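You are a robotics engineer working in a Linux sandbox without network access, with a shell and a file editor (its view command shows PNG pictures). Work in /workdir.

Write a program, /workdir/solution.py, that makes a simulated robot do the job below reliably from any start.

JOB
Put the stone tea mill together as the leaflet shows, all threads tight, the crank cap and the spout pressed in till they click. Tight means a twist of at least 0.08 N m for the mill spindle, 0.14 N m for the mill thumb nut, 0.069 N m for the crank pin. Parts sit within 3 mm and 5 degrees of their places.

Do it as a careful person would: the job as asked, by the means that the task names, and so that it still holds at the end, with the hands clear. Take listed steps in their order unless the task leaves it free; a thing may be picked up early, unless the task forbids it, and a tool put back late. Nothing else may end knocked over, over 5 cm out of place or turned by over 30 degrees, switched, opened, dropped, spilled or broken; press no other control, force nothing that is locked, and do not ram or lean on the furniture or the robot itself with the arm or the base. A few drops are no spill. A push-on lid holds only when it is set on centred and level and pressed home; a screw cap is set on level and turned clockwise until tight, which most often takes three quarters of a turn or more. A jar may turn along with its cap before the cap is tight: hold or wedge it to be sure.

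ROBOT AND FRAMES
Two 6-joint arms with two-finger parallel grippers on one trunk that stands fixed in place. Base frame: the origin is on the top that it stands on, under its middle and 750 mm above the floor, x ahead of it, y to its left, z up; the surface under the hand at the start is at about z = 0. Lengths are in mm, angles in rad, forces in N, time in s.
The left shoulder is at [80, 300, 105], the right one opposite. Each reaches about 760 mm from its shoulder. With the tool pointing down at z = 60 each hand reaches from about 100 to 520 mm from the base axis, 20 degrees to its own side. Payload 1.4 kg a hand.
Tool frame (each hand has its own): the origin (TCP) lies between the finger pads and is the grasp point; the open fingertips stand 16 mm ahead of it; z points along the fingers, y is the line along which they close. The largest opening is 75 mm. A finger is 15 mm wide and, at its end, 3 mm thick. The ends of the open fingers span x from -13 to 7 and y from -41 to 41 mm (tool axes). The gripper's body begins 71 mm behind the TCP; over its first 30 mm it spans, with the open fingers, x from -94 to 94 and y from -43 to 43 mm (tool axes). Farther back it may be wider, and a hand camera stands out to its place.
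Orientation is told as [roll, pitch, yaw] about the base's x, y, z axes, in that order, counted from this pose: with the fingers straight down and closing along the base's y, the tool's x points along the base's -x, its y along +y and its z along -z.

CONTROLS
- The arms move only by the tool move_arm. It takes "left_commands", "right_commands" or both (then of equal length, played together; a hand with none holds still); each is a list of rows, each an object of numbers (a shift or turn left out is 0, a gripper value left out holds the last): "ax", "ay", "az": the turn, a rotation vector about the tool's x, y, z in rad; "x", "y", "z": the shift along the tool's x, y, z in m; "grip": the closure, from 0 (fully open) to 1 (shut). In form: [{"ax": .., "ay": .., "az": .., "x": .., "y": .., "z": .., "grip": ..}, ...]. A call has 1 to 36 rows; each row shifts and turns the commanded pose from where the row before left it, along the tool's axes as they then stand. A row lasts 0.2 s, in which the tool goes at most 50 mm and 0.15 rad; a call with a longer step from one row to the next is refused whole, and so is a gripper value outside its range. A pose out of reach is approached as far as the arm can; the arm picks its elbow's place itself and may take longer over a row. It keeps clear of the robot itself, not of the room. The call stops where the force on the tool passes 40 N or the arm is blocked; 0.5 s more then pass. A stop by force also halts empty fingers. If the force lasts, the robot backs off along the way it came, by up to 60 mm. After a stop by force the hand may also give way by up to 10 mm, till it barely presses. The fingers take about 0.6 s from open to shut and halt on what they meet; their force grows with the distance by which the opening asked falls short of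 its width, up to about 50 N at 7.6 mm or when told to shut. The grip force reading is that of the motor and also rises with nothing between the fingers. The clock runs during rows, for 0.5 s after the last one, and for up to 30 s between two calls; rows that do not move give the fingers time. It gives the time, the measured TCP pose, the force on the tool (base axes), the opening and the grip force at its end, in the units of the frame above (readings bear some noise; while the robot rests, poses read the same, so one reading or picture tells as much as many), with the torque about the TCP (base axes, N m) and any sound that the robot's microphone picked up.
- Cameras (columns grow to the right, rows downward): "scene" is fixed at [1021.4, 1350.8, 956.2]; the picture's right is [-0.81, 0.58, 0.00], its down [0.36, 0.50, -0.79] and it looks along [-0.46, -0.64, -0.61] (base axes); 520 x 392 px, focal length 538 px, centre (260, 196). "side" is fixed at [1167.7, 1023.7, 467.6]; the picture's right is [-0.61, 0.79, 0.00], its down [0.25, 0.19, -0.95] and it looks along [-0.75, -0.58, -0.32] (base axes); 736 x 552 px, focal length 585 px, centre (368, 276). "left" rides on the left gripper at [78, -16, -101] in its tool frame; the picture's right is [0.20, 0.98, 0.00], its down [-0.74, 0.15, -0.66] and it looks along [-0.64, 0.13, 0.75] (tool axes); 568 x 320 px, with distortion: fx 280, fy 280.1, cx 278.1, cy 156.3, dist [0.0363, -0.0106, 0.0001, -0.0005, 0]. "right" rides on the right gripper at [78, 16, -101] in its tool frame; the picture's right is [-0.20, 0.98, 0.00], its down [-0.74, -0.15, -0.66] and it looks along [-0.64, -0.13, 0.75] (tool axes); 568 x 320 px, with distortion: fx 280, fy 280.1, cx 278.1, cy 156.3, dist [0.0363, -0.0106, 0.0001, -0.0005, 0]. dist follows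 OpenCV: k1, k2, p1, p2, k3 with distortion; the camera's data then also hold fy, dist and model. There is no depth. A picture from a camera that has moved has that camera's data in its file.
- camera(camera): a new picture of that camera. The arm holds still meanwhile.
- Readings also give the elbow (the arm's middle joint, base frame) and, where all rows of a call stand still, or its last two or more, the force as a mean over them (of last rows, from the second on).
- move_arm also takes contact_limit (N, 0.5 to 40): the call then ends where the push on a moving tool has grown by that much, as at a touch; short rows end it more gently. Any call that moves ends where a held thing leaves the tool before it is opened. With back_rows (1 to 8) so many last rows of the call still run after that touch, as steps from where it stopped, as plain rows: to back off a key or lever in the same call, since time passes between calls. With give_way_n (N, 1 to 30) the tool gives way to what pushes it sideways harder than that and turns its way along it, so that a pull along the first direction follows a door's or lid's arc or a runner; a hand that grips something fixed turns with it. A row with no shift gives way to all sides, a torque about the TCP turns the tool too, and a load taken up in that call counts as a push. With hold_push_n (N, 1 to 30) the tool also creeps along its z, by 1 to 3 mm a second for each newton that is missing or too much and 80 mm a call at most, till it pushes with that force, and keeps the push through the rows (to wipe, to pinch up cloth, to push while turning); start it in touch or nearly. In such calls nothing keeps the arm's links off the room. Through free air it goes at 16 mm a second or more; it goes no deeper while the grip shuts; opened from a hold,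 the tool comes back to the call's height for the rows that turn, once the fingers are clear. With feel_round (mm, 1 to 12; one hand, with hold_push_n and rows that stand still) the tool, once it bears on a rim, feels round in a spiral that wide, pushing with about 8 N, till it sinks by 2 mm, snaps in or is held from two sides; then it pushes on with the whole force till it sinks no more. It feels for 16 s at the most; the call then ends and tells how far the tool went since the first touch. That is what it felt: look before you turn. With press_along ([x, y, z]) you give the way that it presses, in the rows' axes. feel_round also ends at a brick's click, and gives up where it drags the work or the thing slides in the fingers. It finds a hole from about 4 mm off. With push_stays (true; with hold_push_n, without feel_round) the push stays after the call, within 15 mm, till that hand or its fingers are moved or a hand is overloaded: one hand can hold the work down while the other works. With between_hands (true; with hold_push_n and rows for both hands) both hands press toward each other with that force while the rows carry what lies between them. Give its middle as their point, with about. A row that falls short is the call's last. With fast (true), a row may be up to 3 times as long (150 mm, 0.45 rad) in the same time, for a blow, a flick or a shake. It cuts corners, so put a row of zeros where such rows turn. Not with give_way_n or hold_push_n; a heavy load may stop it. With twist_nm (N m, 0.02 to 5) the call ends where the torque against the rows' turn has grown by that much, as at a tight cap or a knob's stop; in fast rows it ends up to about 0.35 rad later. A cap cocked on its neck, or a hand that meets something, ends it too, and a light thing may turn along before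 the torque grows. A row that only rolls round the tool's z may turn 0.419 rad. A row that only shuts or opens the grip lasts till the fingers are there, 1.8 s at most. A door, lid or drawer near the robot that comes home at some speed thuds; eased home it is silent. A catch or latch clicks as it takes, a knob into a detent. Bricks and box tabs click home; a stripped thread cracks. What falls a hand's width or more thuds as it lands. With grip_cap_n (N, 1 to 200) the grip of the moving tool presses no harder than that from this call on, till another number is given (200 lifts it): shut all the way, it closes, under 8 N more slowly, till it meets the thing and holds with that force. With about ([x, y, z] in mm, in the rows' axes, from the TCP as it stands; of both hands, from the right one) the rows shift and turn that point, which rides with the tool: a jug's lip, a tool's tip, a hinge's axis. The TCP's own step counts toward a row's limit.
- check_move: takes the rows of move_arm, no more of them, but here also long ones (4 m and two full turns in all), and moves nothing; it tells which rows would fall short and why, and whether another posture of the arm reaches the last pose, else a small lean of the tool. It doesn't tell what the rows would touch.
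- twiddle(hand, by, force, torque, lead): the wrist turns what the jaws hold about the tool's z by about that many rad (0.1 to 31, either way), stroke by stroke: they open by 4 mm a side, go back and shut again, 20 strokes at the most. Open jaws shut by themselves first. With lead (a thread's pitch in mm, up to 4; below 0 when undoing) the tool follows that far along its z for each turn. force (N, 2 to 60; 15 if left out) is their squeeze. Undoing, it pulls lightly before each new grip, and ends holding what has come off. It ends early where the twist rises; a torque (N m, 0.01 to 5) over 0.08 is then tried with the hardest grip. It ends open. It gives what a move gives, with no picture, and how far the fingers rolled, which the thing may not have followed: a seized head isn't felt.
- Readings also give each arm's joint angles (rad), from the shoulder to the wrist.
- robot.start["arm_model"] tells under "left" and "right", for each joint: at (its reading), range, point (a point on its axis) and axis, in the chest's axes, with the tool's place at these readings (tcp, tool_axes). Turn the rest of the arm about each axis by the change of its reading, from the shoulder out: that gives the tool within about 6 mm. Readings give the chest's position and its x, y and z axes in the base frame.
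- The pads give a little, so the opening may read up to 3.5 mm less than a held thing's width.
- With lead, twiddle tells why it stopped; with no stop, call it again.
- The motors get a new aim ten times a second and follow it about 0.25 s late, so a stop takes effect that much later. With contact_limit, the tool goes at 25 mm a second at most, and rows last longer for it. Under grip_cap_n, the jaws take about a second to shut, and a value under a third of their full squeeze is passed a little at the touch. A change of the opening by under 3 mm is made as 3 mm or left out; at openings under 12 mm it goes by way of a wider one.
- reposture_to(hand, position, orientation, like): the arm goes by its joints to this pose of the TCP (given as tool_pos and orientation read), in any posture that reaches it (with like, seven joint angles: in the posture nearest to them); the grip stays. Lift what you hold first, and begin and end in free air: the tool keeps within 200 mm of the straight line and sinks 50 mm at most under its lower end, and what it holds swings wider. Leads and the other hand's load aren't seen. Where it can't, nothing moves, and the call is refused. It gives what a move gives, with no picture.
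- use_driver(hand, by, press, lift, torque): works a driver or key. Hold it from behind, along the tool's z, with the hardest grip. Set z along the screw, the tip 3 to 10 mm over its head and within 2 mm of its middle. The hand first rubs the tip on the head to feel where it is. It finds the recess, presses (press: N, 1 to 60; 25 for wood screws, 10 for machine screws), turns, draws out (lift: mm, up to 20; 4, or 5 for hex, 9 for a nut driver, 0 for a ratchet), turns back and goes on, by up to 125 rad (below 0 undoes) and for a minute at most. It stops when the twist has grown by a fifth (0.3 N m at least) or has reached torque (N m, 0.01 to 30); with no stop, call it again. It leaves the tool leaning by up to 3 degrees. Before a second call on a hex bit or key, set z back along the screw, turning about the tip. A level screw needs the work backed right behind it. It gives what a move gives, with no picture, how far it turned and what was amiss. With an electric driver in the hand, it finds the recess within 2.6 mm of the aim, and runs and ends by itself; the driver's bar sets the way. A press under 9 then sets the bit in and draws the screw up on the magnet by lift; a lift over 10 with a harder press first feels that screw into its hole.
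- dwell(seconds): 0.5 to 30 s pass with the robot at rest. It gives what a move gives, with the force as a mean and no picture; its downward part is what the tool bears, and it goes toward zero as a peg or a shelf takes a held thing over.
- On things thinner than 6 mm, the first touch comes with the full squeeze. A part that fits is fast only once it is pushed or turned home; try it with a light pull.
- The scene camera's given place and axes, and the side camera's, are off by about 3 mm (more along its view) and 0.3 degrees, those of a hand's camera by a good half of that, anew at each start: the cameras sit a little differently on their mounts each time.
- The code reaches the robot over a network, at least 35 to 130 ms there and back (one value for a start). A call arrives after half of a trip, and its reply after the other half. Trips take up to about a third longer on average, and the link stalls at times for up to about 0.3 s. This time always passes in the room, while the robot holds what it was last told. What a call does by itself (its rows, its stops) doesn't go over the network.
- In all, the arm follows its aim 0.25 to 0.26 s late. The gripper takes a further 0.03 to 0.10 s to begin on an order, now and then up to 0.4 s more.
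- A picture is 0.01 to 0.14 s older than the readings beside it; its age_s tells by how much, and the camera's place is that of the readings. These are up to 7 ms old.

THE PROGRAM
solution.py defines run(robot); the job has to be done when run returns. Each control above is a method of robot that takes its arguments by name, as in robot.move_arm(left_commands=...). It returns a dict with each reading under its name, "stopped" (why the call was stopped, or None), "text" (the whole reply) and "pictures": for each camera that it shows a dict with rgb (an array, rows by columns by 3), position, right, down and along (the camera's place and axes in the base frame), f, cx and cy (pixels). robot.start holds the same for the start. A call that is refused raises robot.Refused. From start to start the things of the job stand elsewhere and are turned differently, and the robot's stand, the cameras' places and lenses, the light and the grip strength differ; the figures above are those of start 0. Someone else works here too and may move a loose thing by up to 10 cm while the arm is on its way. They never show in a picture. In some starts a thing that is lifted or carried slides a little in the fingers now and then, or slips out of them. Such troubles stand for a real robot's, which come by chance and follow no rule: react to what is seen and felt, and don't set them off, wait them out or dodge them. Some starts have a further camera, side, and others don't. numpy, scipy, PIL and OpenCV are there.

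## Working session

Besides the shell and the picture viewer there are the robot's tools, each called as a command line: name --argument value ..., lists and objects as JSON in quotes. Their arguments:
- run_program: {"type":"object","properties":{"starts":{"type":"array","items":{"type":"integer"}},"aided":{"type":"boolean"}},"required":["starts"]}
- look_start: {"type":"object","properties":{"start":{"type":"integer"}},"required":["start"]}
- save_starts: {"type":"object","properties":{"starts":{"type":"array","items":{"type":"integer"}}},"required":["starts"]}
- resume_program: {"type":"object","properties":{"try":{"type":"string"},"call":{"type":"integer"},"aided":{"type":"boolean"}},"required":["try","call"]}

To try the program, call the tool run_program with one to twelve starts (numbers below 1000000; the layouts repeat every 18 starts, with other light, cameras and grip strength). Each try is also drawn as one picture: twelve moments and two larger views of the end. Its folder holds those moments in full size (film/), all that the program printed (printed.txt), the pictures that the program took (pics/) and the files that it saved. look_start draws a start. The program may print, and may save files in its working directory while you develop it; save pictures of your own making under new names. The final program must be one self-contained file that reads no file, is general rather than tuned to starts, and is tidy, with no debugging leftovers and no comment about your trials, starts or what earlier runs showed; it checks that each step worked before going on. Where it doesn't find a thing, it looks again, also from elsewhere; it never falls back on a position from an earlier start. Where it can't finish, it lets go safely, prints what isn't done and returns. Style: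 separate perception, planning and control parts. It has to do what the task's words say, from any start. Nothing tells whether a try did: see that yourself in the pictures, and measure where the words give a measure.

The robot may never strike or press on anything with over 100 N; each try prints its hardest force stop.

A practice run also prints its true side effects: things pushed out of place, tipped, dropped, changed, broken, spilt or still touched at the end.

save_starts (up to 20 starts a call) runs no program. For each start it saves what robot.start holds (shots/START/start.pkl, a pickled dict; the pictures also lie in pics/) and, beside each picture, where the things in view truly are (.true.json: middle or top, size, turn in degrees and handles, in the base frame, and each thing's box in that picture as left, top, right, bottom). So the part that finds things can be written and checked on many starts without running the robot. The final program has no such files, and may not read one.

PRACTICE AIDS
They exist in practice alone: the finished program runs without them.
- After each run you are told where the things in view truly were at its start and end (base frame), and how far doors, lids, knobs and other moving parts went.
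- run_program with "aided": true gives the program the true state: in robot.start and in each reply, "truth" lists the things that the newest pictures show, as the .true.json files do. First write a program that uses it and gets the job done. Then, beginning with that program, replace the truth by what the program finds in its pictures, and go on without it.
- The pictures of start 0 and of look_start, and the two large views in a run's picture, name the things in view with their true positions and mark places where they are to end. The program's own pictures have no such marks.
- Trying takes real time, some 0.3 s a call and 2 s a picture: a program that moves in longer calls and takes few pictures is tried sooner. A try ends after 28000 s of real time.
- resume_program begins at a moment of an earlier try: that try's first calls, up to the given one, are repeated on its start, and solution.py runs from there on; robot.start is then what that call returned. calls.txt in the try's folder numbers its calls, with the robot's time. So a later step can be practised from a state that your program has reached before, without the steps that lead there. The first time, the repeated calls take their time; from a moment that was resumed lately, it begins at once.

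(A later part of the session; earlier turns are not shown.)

View /workdir/tmp/a.png

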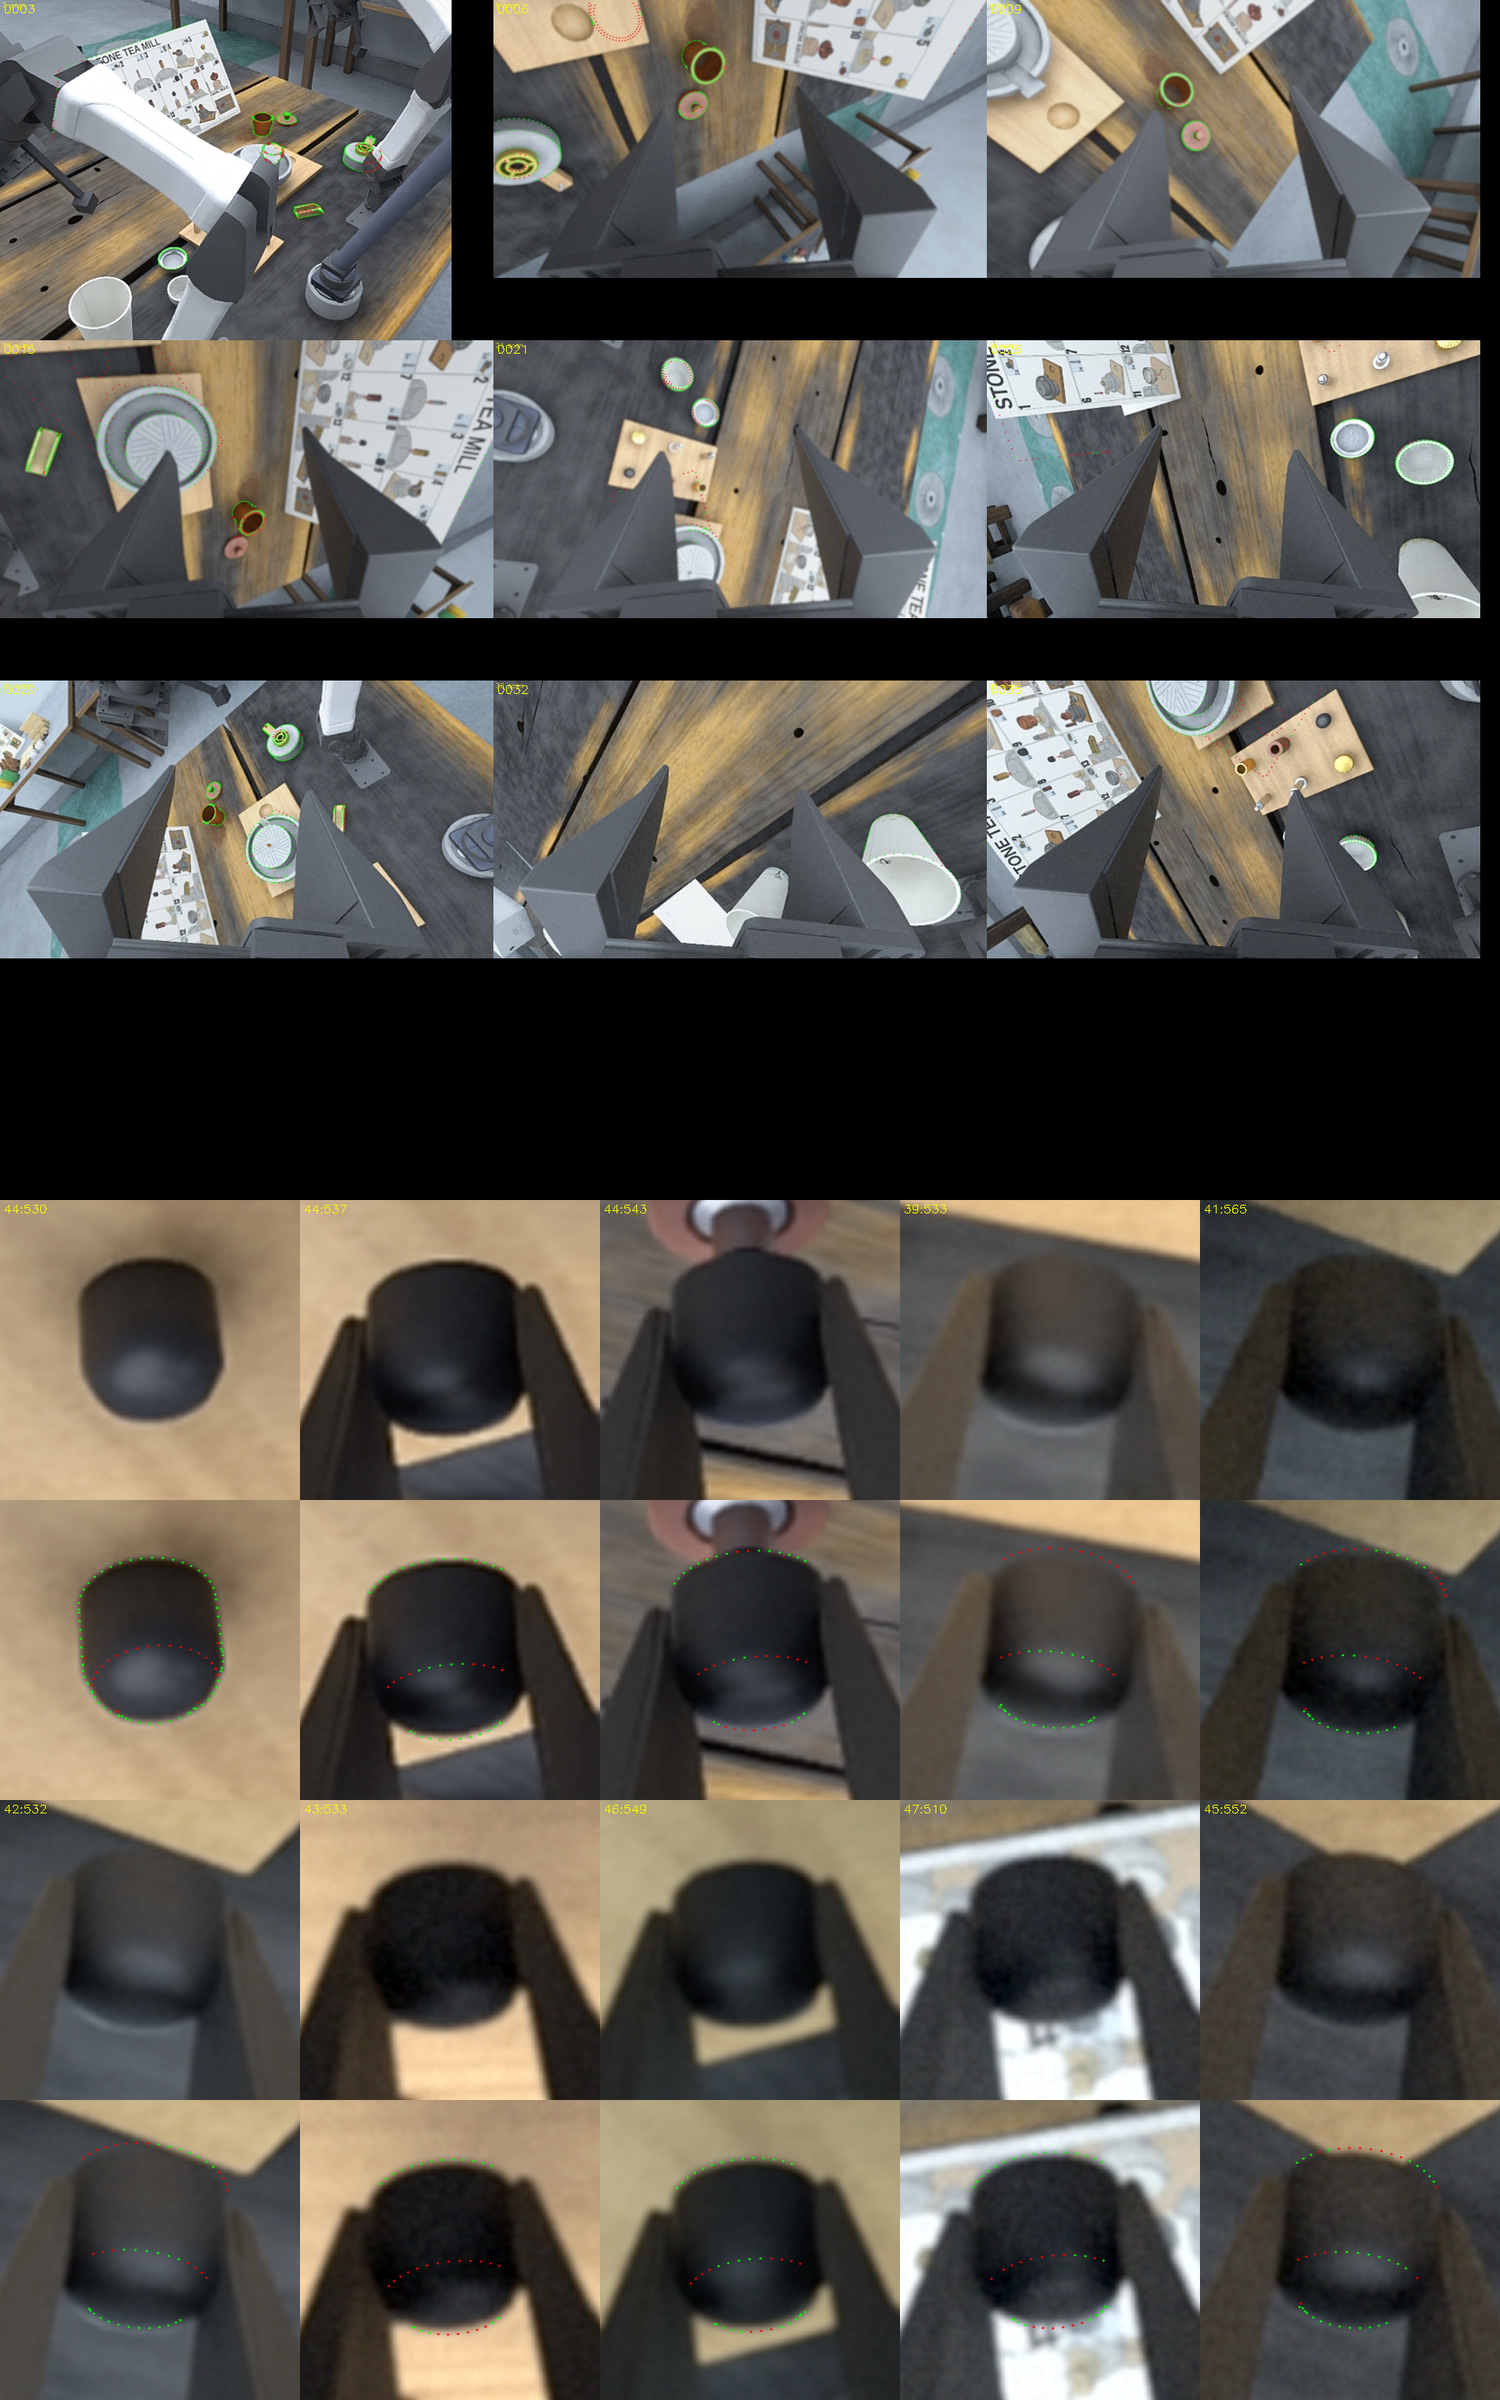

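```bash
cd /workdir && wc -l src/*.py && cat build.sh && cat src/00_head.py src/10_geometry.py src/20_models.py
```

```text
    29 src/00_head.py
   214 src/10_geometry.py
   135 src/20_models.py
    59 src/25_kinematics.py
   527 src/30_perception.py
   212 src/35_finding.py
   470 src/40_planning.py
   177 src/50_control.py
   572 src/60_job.py
  2395 total
#!/bin/bash
# joins src/ into lib.py (for experiments) ; with "final" also into solution.py
cd /workdir
python3 - "$@" <<'P'
import glob,sys
text='\n\n\n'.join(open(f).read().strip('\n') for f in sorted(glob.glob('src/*.py')))+'\n'
open('dev/lib.py','w').write(text)
if 'final' in sys.argv: open('solution.py','w').write(text)
P
"""Assemble the stone tea mill in the leaflet's order.

Perception fits edge models of the parts to the pictures and keeps one Kalman estimate of all poses and
of the arms' own errors. Planning picks an arm, a lean and a clear path for each step. Control moves,
feels and checks. Lengths are in mm, angles in rad, forces in N.
"""
import itertools
import re
from collections import Counter
from contextlib import contextmanager, suppress
from dataclasses import dataclass, replace
from functools import cached_property, partial

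import cv2
import numpy as np
from scipy.spatial import ConvexHull, Delaunay
from scipy.spatial.transform import Rotation

UP = np.array([0.0, 0.0, 1.0])
DOWN = np.diag([-1.0, 1.0, -1.0])
DEG = np.pi / 180


class Trouble(Exception):
    """A step did not go as it should."""


class Blocked(Trouble):
    """An arm could not make a move."""
# ======================================================================================================
# Geometry
# ======================================================================================================

def turn(vector):
    return Rotation.from_rotvec(np.asarray(vector, float)).as_matrix()


def turn_vector(matrix):
    return Rotation.from_matrix(matrix).as_rotvec()


def pose(axes=None, place=(0, 0, 0)):
    result = np.eye(4)
    result[:3, 3] = place
    if axes is not None:
        result[:3, :3] = axes
    return result


def shift(x=0.0, y=0.0, z=0.0):
    return pose(None, (x, y, z))


def upright(x=0.0, y=0.0, z=0.0, yaw=0.0):
    return pose(turn(UP * yaw), (x, y, z))


def nudge(twist):
    return pose(turn(twist[3:]), twist[:3])


def rigid(frame):
    """The pose cleared of the rounding errors that pile up in products."""
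    return pose(turn(turn_vector(frame[:3, :3])), frame[:3, 3])


def inverse(frame):
    return pose(frame[:3, :3].T, -frame[:3, :3].T @ frame[:3, 3])


def carry(frame, points):
    return np.asarray(points, float) @ frame[:3, :3].T + frame[:3, 3]


def adjoint(frame):
    """The matrix that takes a twist (shift, turn) in this frame to one about the base's origin."""
    axes = frame[:3, :3]
    return np.block([[axes, np.cross(frame[:3, 3], axes.T).T], [np.zeros((3, 3)), axes]])


def blend(start, end, share):
    axes = turn(share * turn_vector(end[:3, :3] @ start[:3, :3].T)) @ start[:3, :3]
    return pose(axes, start[:3, 3] + share * (end[:3, 3] - start[:3, 3]))


def separation(start, end):
    """The distance and the angle between two poses."""
    return (np.linalg.norm(end[:3, 3] - start[:3, 3]),
            np.linalg.norm(turn_vector(start[:3, :3].T @ end[:3, :3])))


def straight(start, end, step=30.0, angle=0.12):
    """Poses along the straight way from start (left out) to end."""
    length, swing = separation(start, end)
    count = int(max(1, np.ceil(length / step), np.ceil(swing / angle)))
    return [blend(start, end, k / count) for k in range(1, count + 1)]


def yaw_of(frame):
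    return np.arctan2(frame[1, 0] - frame[0, 1], frame[0, 0] + frame[1, 1])


def tilt_of(frame):
    return np.arccos(np.clip(frame[2, 2], -1, 1))


def wrap(angle):
    return (angle + np.pi) % (2 * np.pi) - np.pi


def unit(vectors):
    return vectors / (np.linalg.norm(vectors, axis=-1, keepdims=True) + 1e-12)


def line_points(start, end, step):
    """Points spread along a line, with its direction at each."""
    count = max(1, int(np.linalg.norm(end - start) / step + 0.37))
    shares = (np.arange(count) + 0.5) / count
    return start + shares[:, None] * (end - start), np.tile(unit(end - start), (count, 1))


def ball_round(points):
    """The middle and the radius of a ball that holds the points."""
    middle = (points.min(0) + points.max(0)) / 2
    return middle, np.linalg.norm(points - middle, axis=1).max()


def laid(points, tip):
    """The pose in which a body, tipped by a rotation vector, lies on the origin."""
    tipped = points @ turn(tip).T
    return pose(turn(tip), np.r_[-ball_round(tipped)[0][:2], -tipped[:, 2].min()])


class Lathe:
    """A turned solid, given by its (radius, height) profile from the foot up the outside.

    rings and sides pick the profile's corners and stretches that show as edges, tints overrides the colour
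    of single stretches, and gap leaves out the rings' sector around +x.
    """

    def __init__(self, colour, profile, rings=None, sides=None, at=(0, 0), gap=0.0, tints=None, shiny=False):
        self.profile = np.array(profile, float)
        self.at = np.array([*at, 0.0])
        self.gap, self.shiny = gap, shiny
        steps = np.diff(self.profile, axis=0)
        self.rising = np.flatnonzero(steps[:, 1] > 0)
        self.rings = np.flatnonzero(self.profile[:, 0] > 0) if rings is None else rings
        self.sides = self.rising if sides is None else sides
        shade = np.where(steps[:, 1] < 0, 0.3, 0.55)
        light = shade + (1 - shade) * np.maximum(-unit(steps)[:, 0], 0)
        self.colours = light[:, None] * np.array(colour, float)
        for index, tint in (tints or {}).items():
            self.colours[index] = tint
        angles = np.arange(8) * np.pi / 4
        self.corners = np.vstack([np.c_[r * np.cos(angles), r * np.sin(angles), np.full(8, z)]
                                  for r, z in self.profile if r > 0]) + self.at
        self.middle, self.size = ball_round(self.corners)

    def curves(self, eye, step):
        """The edges as seen from eye, each as points and tangents."""
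        for radius, height in self.profile[self.rings]:
            count = max(12, int(2 * np.pi * radius / step))
            angles = (np.arange(count) + 0.5) * 2 * np.pi / count - np.pi
            angles = angles[np.abs(angles) >= self.gap]
            cos, sin = np.cos(angles), np.sin(angles)
            yield np.c_[radius * cos, radius * sin, height + 0 * cos] + self.at, np.c_[-sin, cos, 0 * cos]
        x, y, z = eye - self.at
        for index in self.sides:
            (r0, z0), (r1, z1) = self.profile[index:index + 2]
            cosine = (r0 - (r1 - r0) / (z1 - z0) * (z0 - z)) / max(np.hypot(x, y), 1e-6)
            if abs(cosine) < 0.98:
                for angle in np.arctan2(y, x) + np.arccos(cosine) * np.array([1, -1]):
                    out = np.array([np.cos(angle), np.sin(angle), 0])
                    yield line_points(self.at + r0 * out + z0 * UP, self.at + r1 * out + z1 * UP, step)

    def hit(self, eye, rays):
        """How far along each ray the surface is met, and its colour there."""
        x, y, z = eye - self.at
        rise = np.where(np.abs(rays[:, 2]) < 1e-9, 1e-9, rays[:, 2])
        flat, mixed, square = rays[:, 0] ** 2 + rays[:, 1] ** 2, x * rays[:, 0] + y * rays[:, 1], x * x + y * y
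        reach = np.full((len(self.profile) - 1, len(rays)), np.inf)
        for index, ((r0, z0), (r1, z1)) in enumerate(zip(self.profile, self.profile[1:])):
            if z0 == z1:
                t = (z0 - z) / rise
                r2 = square + t * (2 * mixed + t * flat)
                reach[index] = np.where((t > 0) & ((r2 - r0 * r0) * (r2 - r1 * r1) <= 0), t, np.inf)
                continue
            slope = (r1 - r0) / (z1 - z0)
            radius = r0 + slope * (z - z0)
            a, b = flat - (slope * rise) ** 2, mixed - radius * slope * rise
            a = np.where(np.abs(a) < 1e-9, 1e-9, a)
            disc = b * b - a * (square - radius ** 2)
            root = np.sqrt(np.maximum(disc, 0))
            for t in ((-b - root) / a, (-b + root) / a):
                height = z + t * rise
                met = (disc > 0) & (t > 0) & ((height - z0) * (height - z1) <= 0)
                reach[index] = np.where(met, np.minimum(reach[index], t), reach[index])
        return reach.min(0), self.colours[reach.argmin(0)]

    def distance(self, points):
        """How far each point lies outside the solid's envelope."""
        radial = np.hypot(points[..., 0] - self.at[0], points[..., 1] - self.at[1])
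        result = np.full(radial.shape, np.inf)
        for index in self.rising:
            (r0, z0), (r1, z1) = self.profile[index:index + 2]
            out, over = radial - max(r0, r1), np.maximum(z0 - points[..., 2], points[..., 2] - z1)
            result = np.minimum(result, np.where((out > 0) & (over > 0), np.hypot(out, over),
                                                 np.maximum(out, over)))
        return result


class Hull:
    """A convex solid, given by its corners; lines picks the pairs of them that show as edges."""

    shiny = False

    def __init__(self, colour, corners, lines=()):
        self.corners, self.lines = np.array(corners, float), lines
        self.middle, self.size = ball_round(self.corners)
        self.planes = np.unique(np.round(ConvexHull(self.corners).equations, 6), axis=0)
        self.colours = (0.55 + 0.45 * np.maximum(self.planes[:, 2], 0))[:, None] * np.array(colour, float)

    def curves(self, eye, step):
        return (line_points(self.corners[a], self.corners[b], step) for a, b in self.lines)

    def hit(self, eye, rays):
        facing = rays @ self.planes[:, :3].T
        facing = np.where(np.abs(facing) < 1e-9, 1e-9, facing)
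        t = -(self.planes[:, :3] @ eye + self.planes[:, 3]) / facing
        entries = np.where(facing < 0, t, -np.inf)
        entry, leave = entries.max(1), np.where(facing > 0, t, np.inf).min(1)
        return np.where((entry < leave) & (entry > 0), entry, np.inf), self.colours[entries.argmax(1)]

    def distance(self, points):
        return (points @ self.planes[:, :3].T + self.planes[:, 3]).max(-1)


TOP_LINES = ((4, 5), (5, 6), (6, 7), (7, 4))


def box(colour, xs, ys, zs, lines=TOP_LINES):
    outline = ((xs[0], ys[0]), (xs[1], ys[0]), (xs[1], ys[1]), (xs[0], ys[1]))
    return Hull(colour, [(x, y, z) for z in zs for x, y in outline], lines)
# ======================================================================================================
# What the things look like. Each stands on its origin; the mill's origin is under its axis, +x to the bowl.
# ======================================================================================================

STONE, WOOD, BRASS, STEEL = (165, 172, 178), (225, 180, 120), (215, 170, 55), (200, 203, 210)
COPPER, CLAY, ROSEWOOD, CHINA = (205, 105, 50), (175, 105, 90), (150, 80, 70), (205, 208, 200)
BAMBOO, BLACK, PAPER, TABLE = (200, 185, 105), (30, 30, 33), (225, 225, 220), (75, 68, 58)
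SPOUT = "bamboo spout"


def spout_wall(side):
    outline = ((-32.5, 0), (32.5, 0), (32.5, 4), (13.7, 18), (-32.5, 18))
    return Hull(BAMBOO, [(x, side * y, z) for y in (8, 11) for x, z in outline],
                ((2, 3), (3, 4), (4, 0), (5, 6), (6, 7), (7, 8), (8, 9), (9, 5), (4, 9)))


SHAPES = {
    "mill base": [
        box(WOOD, (-85, 165), (-82, 82), (0, 17.4)),
        Lathe(STONE, [(52, 17.4), (52, 56), (77.5, 62.5), (77.5, 79.6), (70.1, 79.6), (67.4, 68.2), (47.8, 68.2)],
              rings=[0, 2, 3, 4, 5, 6], sides=[0, 2], gap=0.3, tints={5: (130, 135, 140)}),
        Lathe(STONE, [(47.8, 68.2), (47.8, 100), (0, 100)], rings=[1]),
        Lathe(STEEL, [(1.85, 100), (1.85, 110.2), (0, 110.2)], rings=[1], tints={1: (225, 228, 235)}, shiny=True),
        Lathe((175, 135, 85), [(21.3, 17.45), (0, 17.45)], at=(124, 0)),
        box(STONE, (77.5, 87.7), (-13.6, 13.6), (55, 63.3), TOP_LINES[:3])],
    "peg board": [box(WOOD, (-62.3, 62.3), (-97.2, 97.2), (0, 10))],
    "mill spindle": [
        Lathe(STEEL, [(6.85, 0), (6.85, 45), (3, 45), (3, 59.3), (0, 59.3)], rings=[0, 1, 3],
              tints={0: (140, 115, 85), 2: (125, 128, 135)}, shiny=True)],
    "brass sleeve": [
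        Lathe(BRASS, [(10.75, 0), (10.75, 39.8), (7.6, 39.8), (7.6, 0)], rings=[0, 1, 2],
              tints={0: (170, 105, 25), 2: (60, 30, 8)}, shiny=True)],
    "runner stone": [
        Lathe(STONE, [(48, 0), (48, 29.1), (46.3, 31.1), (21.3, 31.1)], rings=[0, 1]),
        Lathe(BRASS, [(21.3, 31.1), (21.3, 46), (16.65, 46), (16.65, 31.1), (11.3, 31.1), (11.3, 46), (8.2, 46),
                      (8.2, 0)], rings=[0, 1, 2, 5, 6], sides=[0],
              tints={0: (130, 110, 45), 2: (40, 30, 8), 3: (40, 30, 8), 4: (60, 48, 15), 6: (40, 30, 8)})],
    "crank": [
        box(WOOD, (-93, -47), (-11.7, 11.7), (8.7, 24),
            ((4, 5), (6, 7), (7, 4), (0, 1), (2, 3), (3, 0), (0, 4), (3, 7))),
        Lathe(STEEL, [(1.9, 24), (1.9, 35), (0, 35)], rings=[1], at=(-80.6, 0), tints={1: (235, 238, 245)},
              shiny=True)],
    "mill thumb nut": [
        Lathe(BRASS, [(8.7, 0), (8.7, 5.1), (13, 5.1), (13, 16.3), (11.1, 17), (0, 17)], rings=[0, 2, 3], sides=[0, 2],
              tints=dict(enumerate([(160, 100, 20)] * 3 + [(215, 175, 60)] * 2)))],
    "crank pin": [
        Lathe(STEEL, [(9, 0), (9, 12.3), (5.9, 12.3), (5.9, 56.1), (3, 56.1), (3, 65.1), (0, 65.1)],
              tints={0: (140, 115, 85), 2: (140, 115, 85), 4: (130, 115, 100)}, shiny=True)],
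    "crank grip": [
        Lathe(ROSEWOOD, [(11.8, 0), (11.8, 44), (6.4, 44), (6.4, 0)], rings=[0, 1, 2], tints={2: (35, 18, 15)})],
    "crank cap": [
        Lathe(BLACK, [(9.8, 0), (9.8, 10.6), (8.5, 13.6), (5.1, 15.4), (0, 16)], tints=dict.fromkeys(range(4), BLACK))],
    "copper hopper": [
        Lathe(COPPER, [(25.4, 0), (25.4, 14.3), (30, 30.8), (30, 50), (26.6, 50), (22.6, 0)], rings=[0, 3, 4],
              tints={4: (55, 18, 6)})],
    "hopper lid": [
        Lathe(CLAY, [(26, 0), (26, 7), (30, 7), (30, 12.5), (8, 14.4), (8, 21), (9.8, 21), (9.8, 31), (8.3, 33.2),
                     (0, 33.2)], rings=[2, 3, 4, 7, 8], sides=[2, 4, 6])],
    "powder bowl": [
        Lathe(CHINA, [(19.3, 0), (19.3, 8), (23.5, 9), (27.3, 15.5), (29, 23), (29, 34), (25.6, 34), (25, 18), (17, 9),
                      (0, 9)], rings=[0, 2, 3, 4, 5, 6], sides=[0, 2, 3, 4],
              tints={6: (130, 132, 125), 7: (140, 142, 135), 8: (150, 152, 145)})],
    "powder sieve": [
        Lathe(STEEL, [(24, 0), (24, 6), (29, 6), (29, 18), (26.1, 18), (26.1, 9), (21, 9), (21, 3), (0, 3)],
              rings=[2, 3, 4], sides=[2], tints={0: (60, 60, 62), 2: (70, 68, 68), 4: (130, 133, 140)}, shiny=True)],
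    SPOUT: [spout_wall(1), spout_wall(-1), box((165, 150, 85), (-32.5, 32.5), (-8, 8), (0, 4.3), ((5, 6), (7, 4)))],
    "paper cup": [Lathe(PAPER, [(30, 0), (46.2, 147.5), (45, 147.5), (28, 6), (0, 6)], rings=[0, 1],
                        tints={2: (165, 165, 158)})],
    "leaflet": [Hull(PAPER, [(x, y + back, z) for back in (0, 3) for x, y, z in
                             ((-210.5, -96.5, 4), (210.5, -96.5, 4), (210.5, 53, 266), (-210.5, 53, 266))],
                     ((0, 1), (1, 2), (2, 3), (3, 0)))],
}

# The patch by which a thing is spotted: its colour in the pictures, its middle and its radius.
# A core is a smaller patch of another colour within it.
PATCHES = {
    "leaflet": ((195, 203, 205), (0, -25, 130), 110), "mill base": ((205, 178, 135), (105, 0, 17), 55),
    "peg board": ((205, 178, 135), (0, 0, 10), 60), "runner stone": ((172, 182, 192), (0, 0, 36), 48),
    "paper cup": ((160, 168, 165), (0, 0, 100), 38), "copper hopper": ((72, 35, 14), (0, 0, 33), 25),
    "hopper lid": ((170, 123, 109), (0, 0, 14), 25), "powder bowl": ((165, 176, 177), (0, 0, 25), 24),
    "powder sieve": ((150, 164, 176), (0, 0, 13), 24), SPOUT: ((160, 153, 110), (0, 0, 10), 11),
    "mill spindle": ((148, 128, 98), (0, 0, 25), 7), "brass sleeve": ((155, 115, 55), (0, 0, 22), 10),
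    "mill thumb nut": ((215, 196, 116), (0, 0, 12), 10), "crank pin": ((157, 140, 113), (0, 0, 28), 7),
    "crank grip": ((115, 78, 60), (0, 0, 24), 11), "crank cap": ((70, 72, 75), (0, 0, 9), 8)}
CORES = {"runner stone": ((170, 156, 97), 19)}
SHAPES["other paper cup"], PATCHES["other paper cup"] = SHAPES["paper cup"], PATCHES["paper cup"]

BYSTANDERS = ("leaflet", "paper cup", "other paper cup")
TURNED = ("leaflet", "mill base", "peg board", "runner stone", SPOUT)
# The turns, in degrees, by which a part may have fallen over.
FALLS = {"mill spindle": [(0, 90, 0)], "brass sleeve": [(0, 90, 0)], "mill thumb nut": [(0, 90, 0)],
         "crank pin": [(0, 94, 0)], "crank grip": [(0, 90, 0)], "crank cap": [(0, 90, 0)],
         "copper hopper": [(0, 82, 0)], SPOUT: [(90, 0, 0), (-90, 0, 0)]}
PEGS = {"brass sleeve": (34, 68, 10), "crank grip": (34, 0, 10), "crank cap": (34, -68, 10),
        "mill spindle": (-34, 68, 10), "crank pin": (-34, 0, 10), "mill thumb nut": (-34, -68, 10)}

# A finger's sections from the tip back, in the tool's frame: z, the span in x, the thickness.
FINGER = np.array([(15.2, -4.3, 6.3, 2.4), (12, -7.7, 7.2, 2.6), (-2, -19.4, 7.1, 5.2), (-12, -26.1, 7.1, 6.9),
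                   (-30, -38.7, 7.7, 13.8), (-52, -88, 7.2, 23.5), (-62, -88, 7.2, 23.5)])
FULL_GAP = 75.0


def finger_shape(gap):
    """The open fingers as their own camera sees them."""
    def section(side, z, back, front, thickness):
        return [(x, side * (gap / 2 + y), z) for x, y in ((back, 0), (front, 0), (front, thickness), (back, 1))]

    return [Hull(BLACK, section(side, *FINGER[k]) + section(side, *FINGER[k + 1]),
                 [(2, 6)] + [(0, 4)] * (k < 4) + [(0, 1), (1, 2)] * (k == 0))
            for side in (1, -1) for k in range(5)]


def hand_shape(gap, margin=1.5):
    """What the hand hides from its own camera."""
    def section(side, z, back, front, thickness):
        return [(x, side * (gap / 2 + y), z + margin) for x in (back - margin, front + margin)
                for y in (-margin, thickness + margin)]

    return [box(BLACK, (-90, 22), (-70, 70), (-90, -61), ())] + [
        Hull(BLACK, section(side, *near) + section(side, *far))
        for side in (1, -1) for near, far in zip(FINGER[[0, 1, 3, 4, 5]], FINGER[[1, 3, 4, 5, 6]])]


def hand_spheres(gap, mount):
    """The room that a hand takes up, as rows of x, y, z and radius in the tool's frame."""
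    camera = mount @ shift(z=-13)
    spheres = [(*camera[:3, 3], 15), (58, 0, -114, 12), (38, 0, -117, 12), (15, 0, -120, 16)]
    spheres += [(*carry(camera, corner), 7) for corner in itertools.product((-7.5, 7.5), repeat=3)]
    spheres += [(x, y, -80, 24) for x in (-72, -44, -14) for y in (-40, 0, 40)]
    spheres += [(-44, 0, z, 40) for z in (-115, -145)]
    for z in (15.2, 9, 2, -6, -14, -22, -30, -41, -52):
        back, front, thickness = (np.interp(-z, -FINGER[:, 0], column) for column in FINGER.T[1:])
        spheres += [(x, side * (gap / 2 + y), z, -3 * (z > 5)) for side in (1, -1) for y in (0, thickness)
                    for x in np.linspace(back, front, 2 + int((front - back) / 18))]
    return np.array(spheres, float)
```

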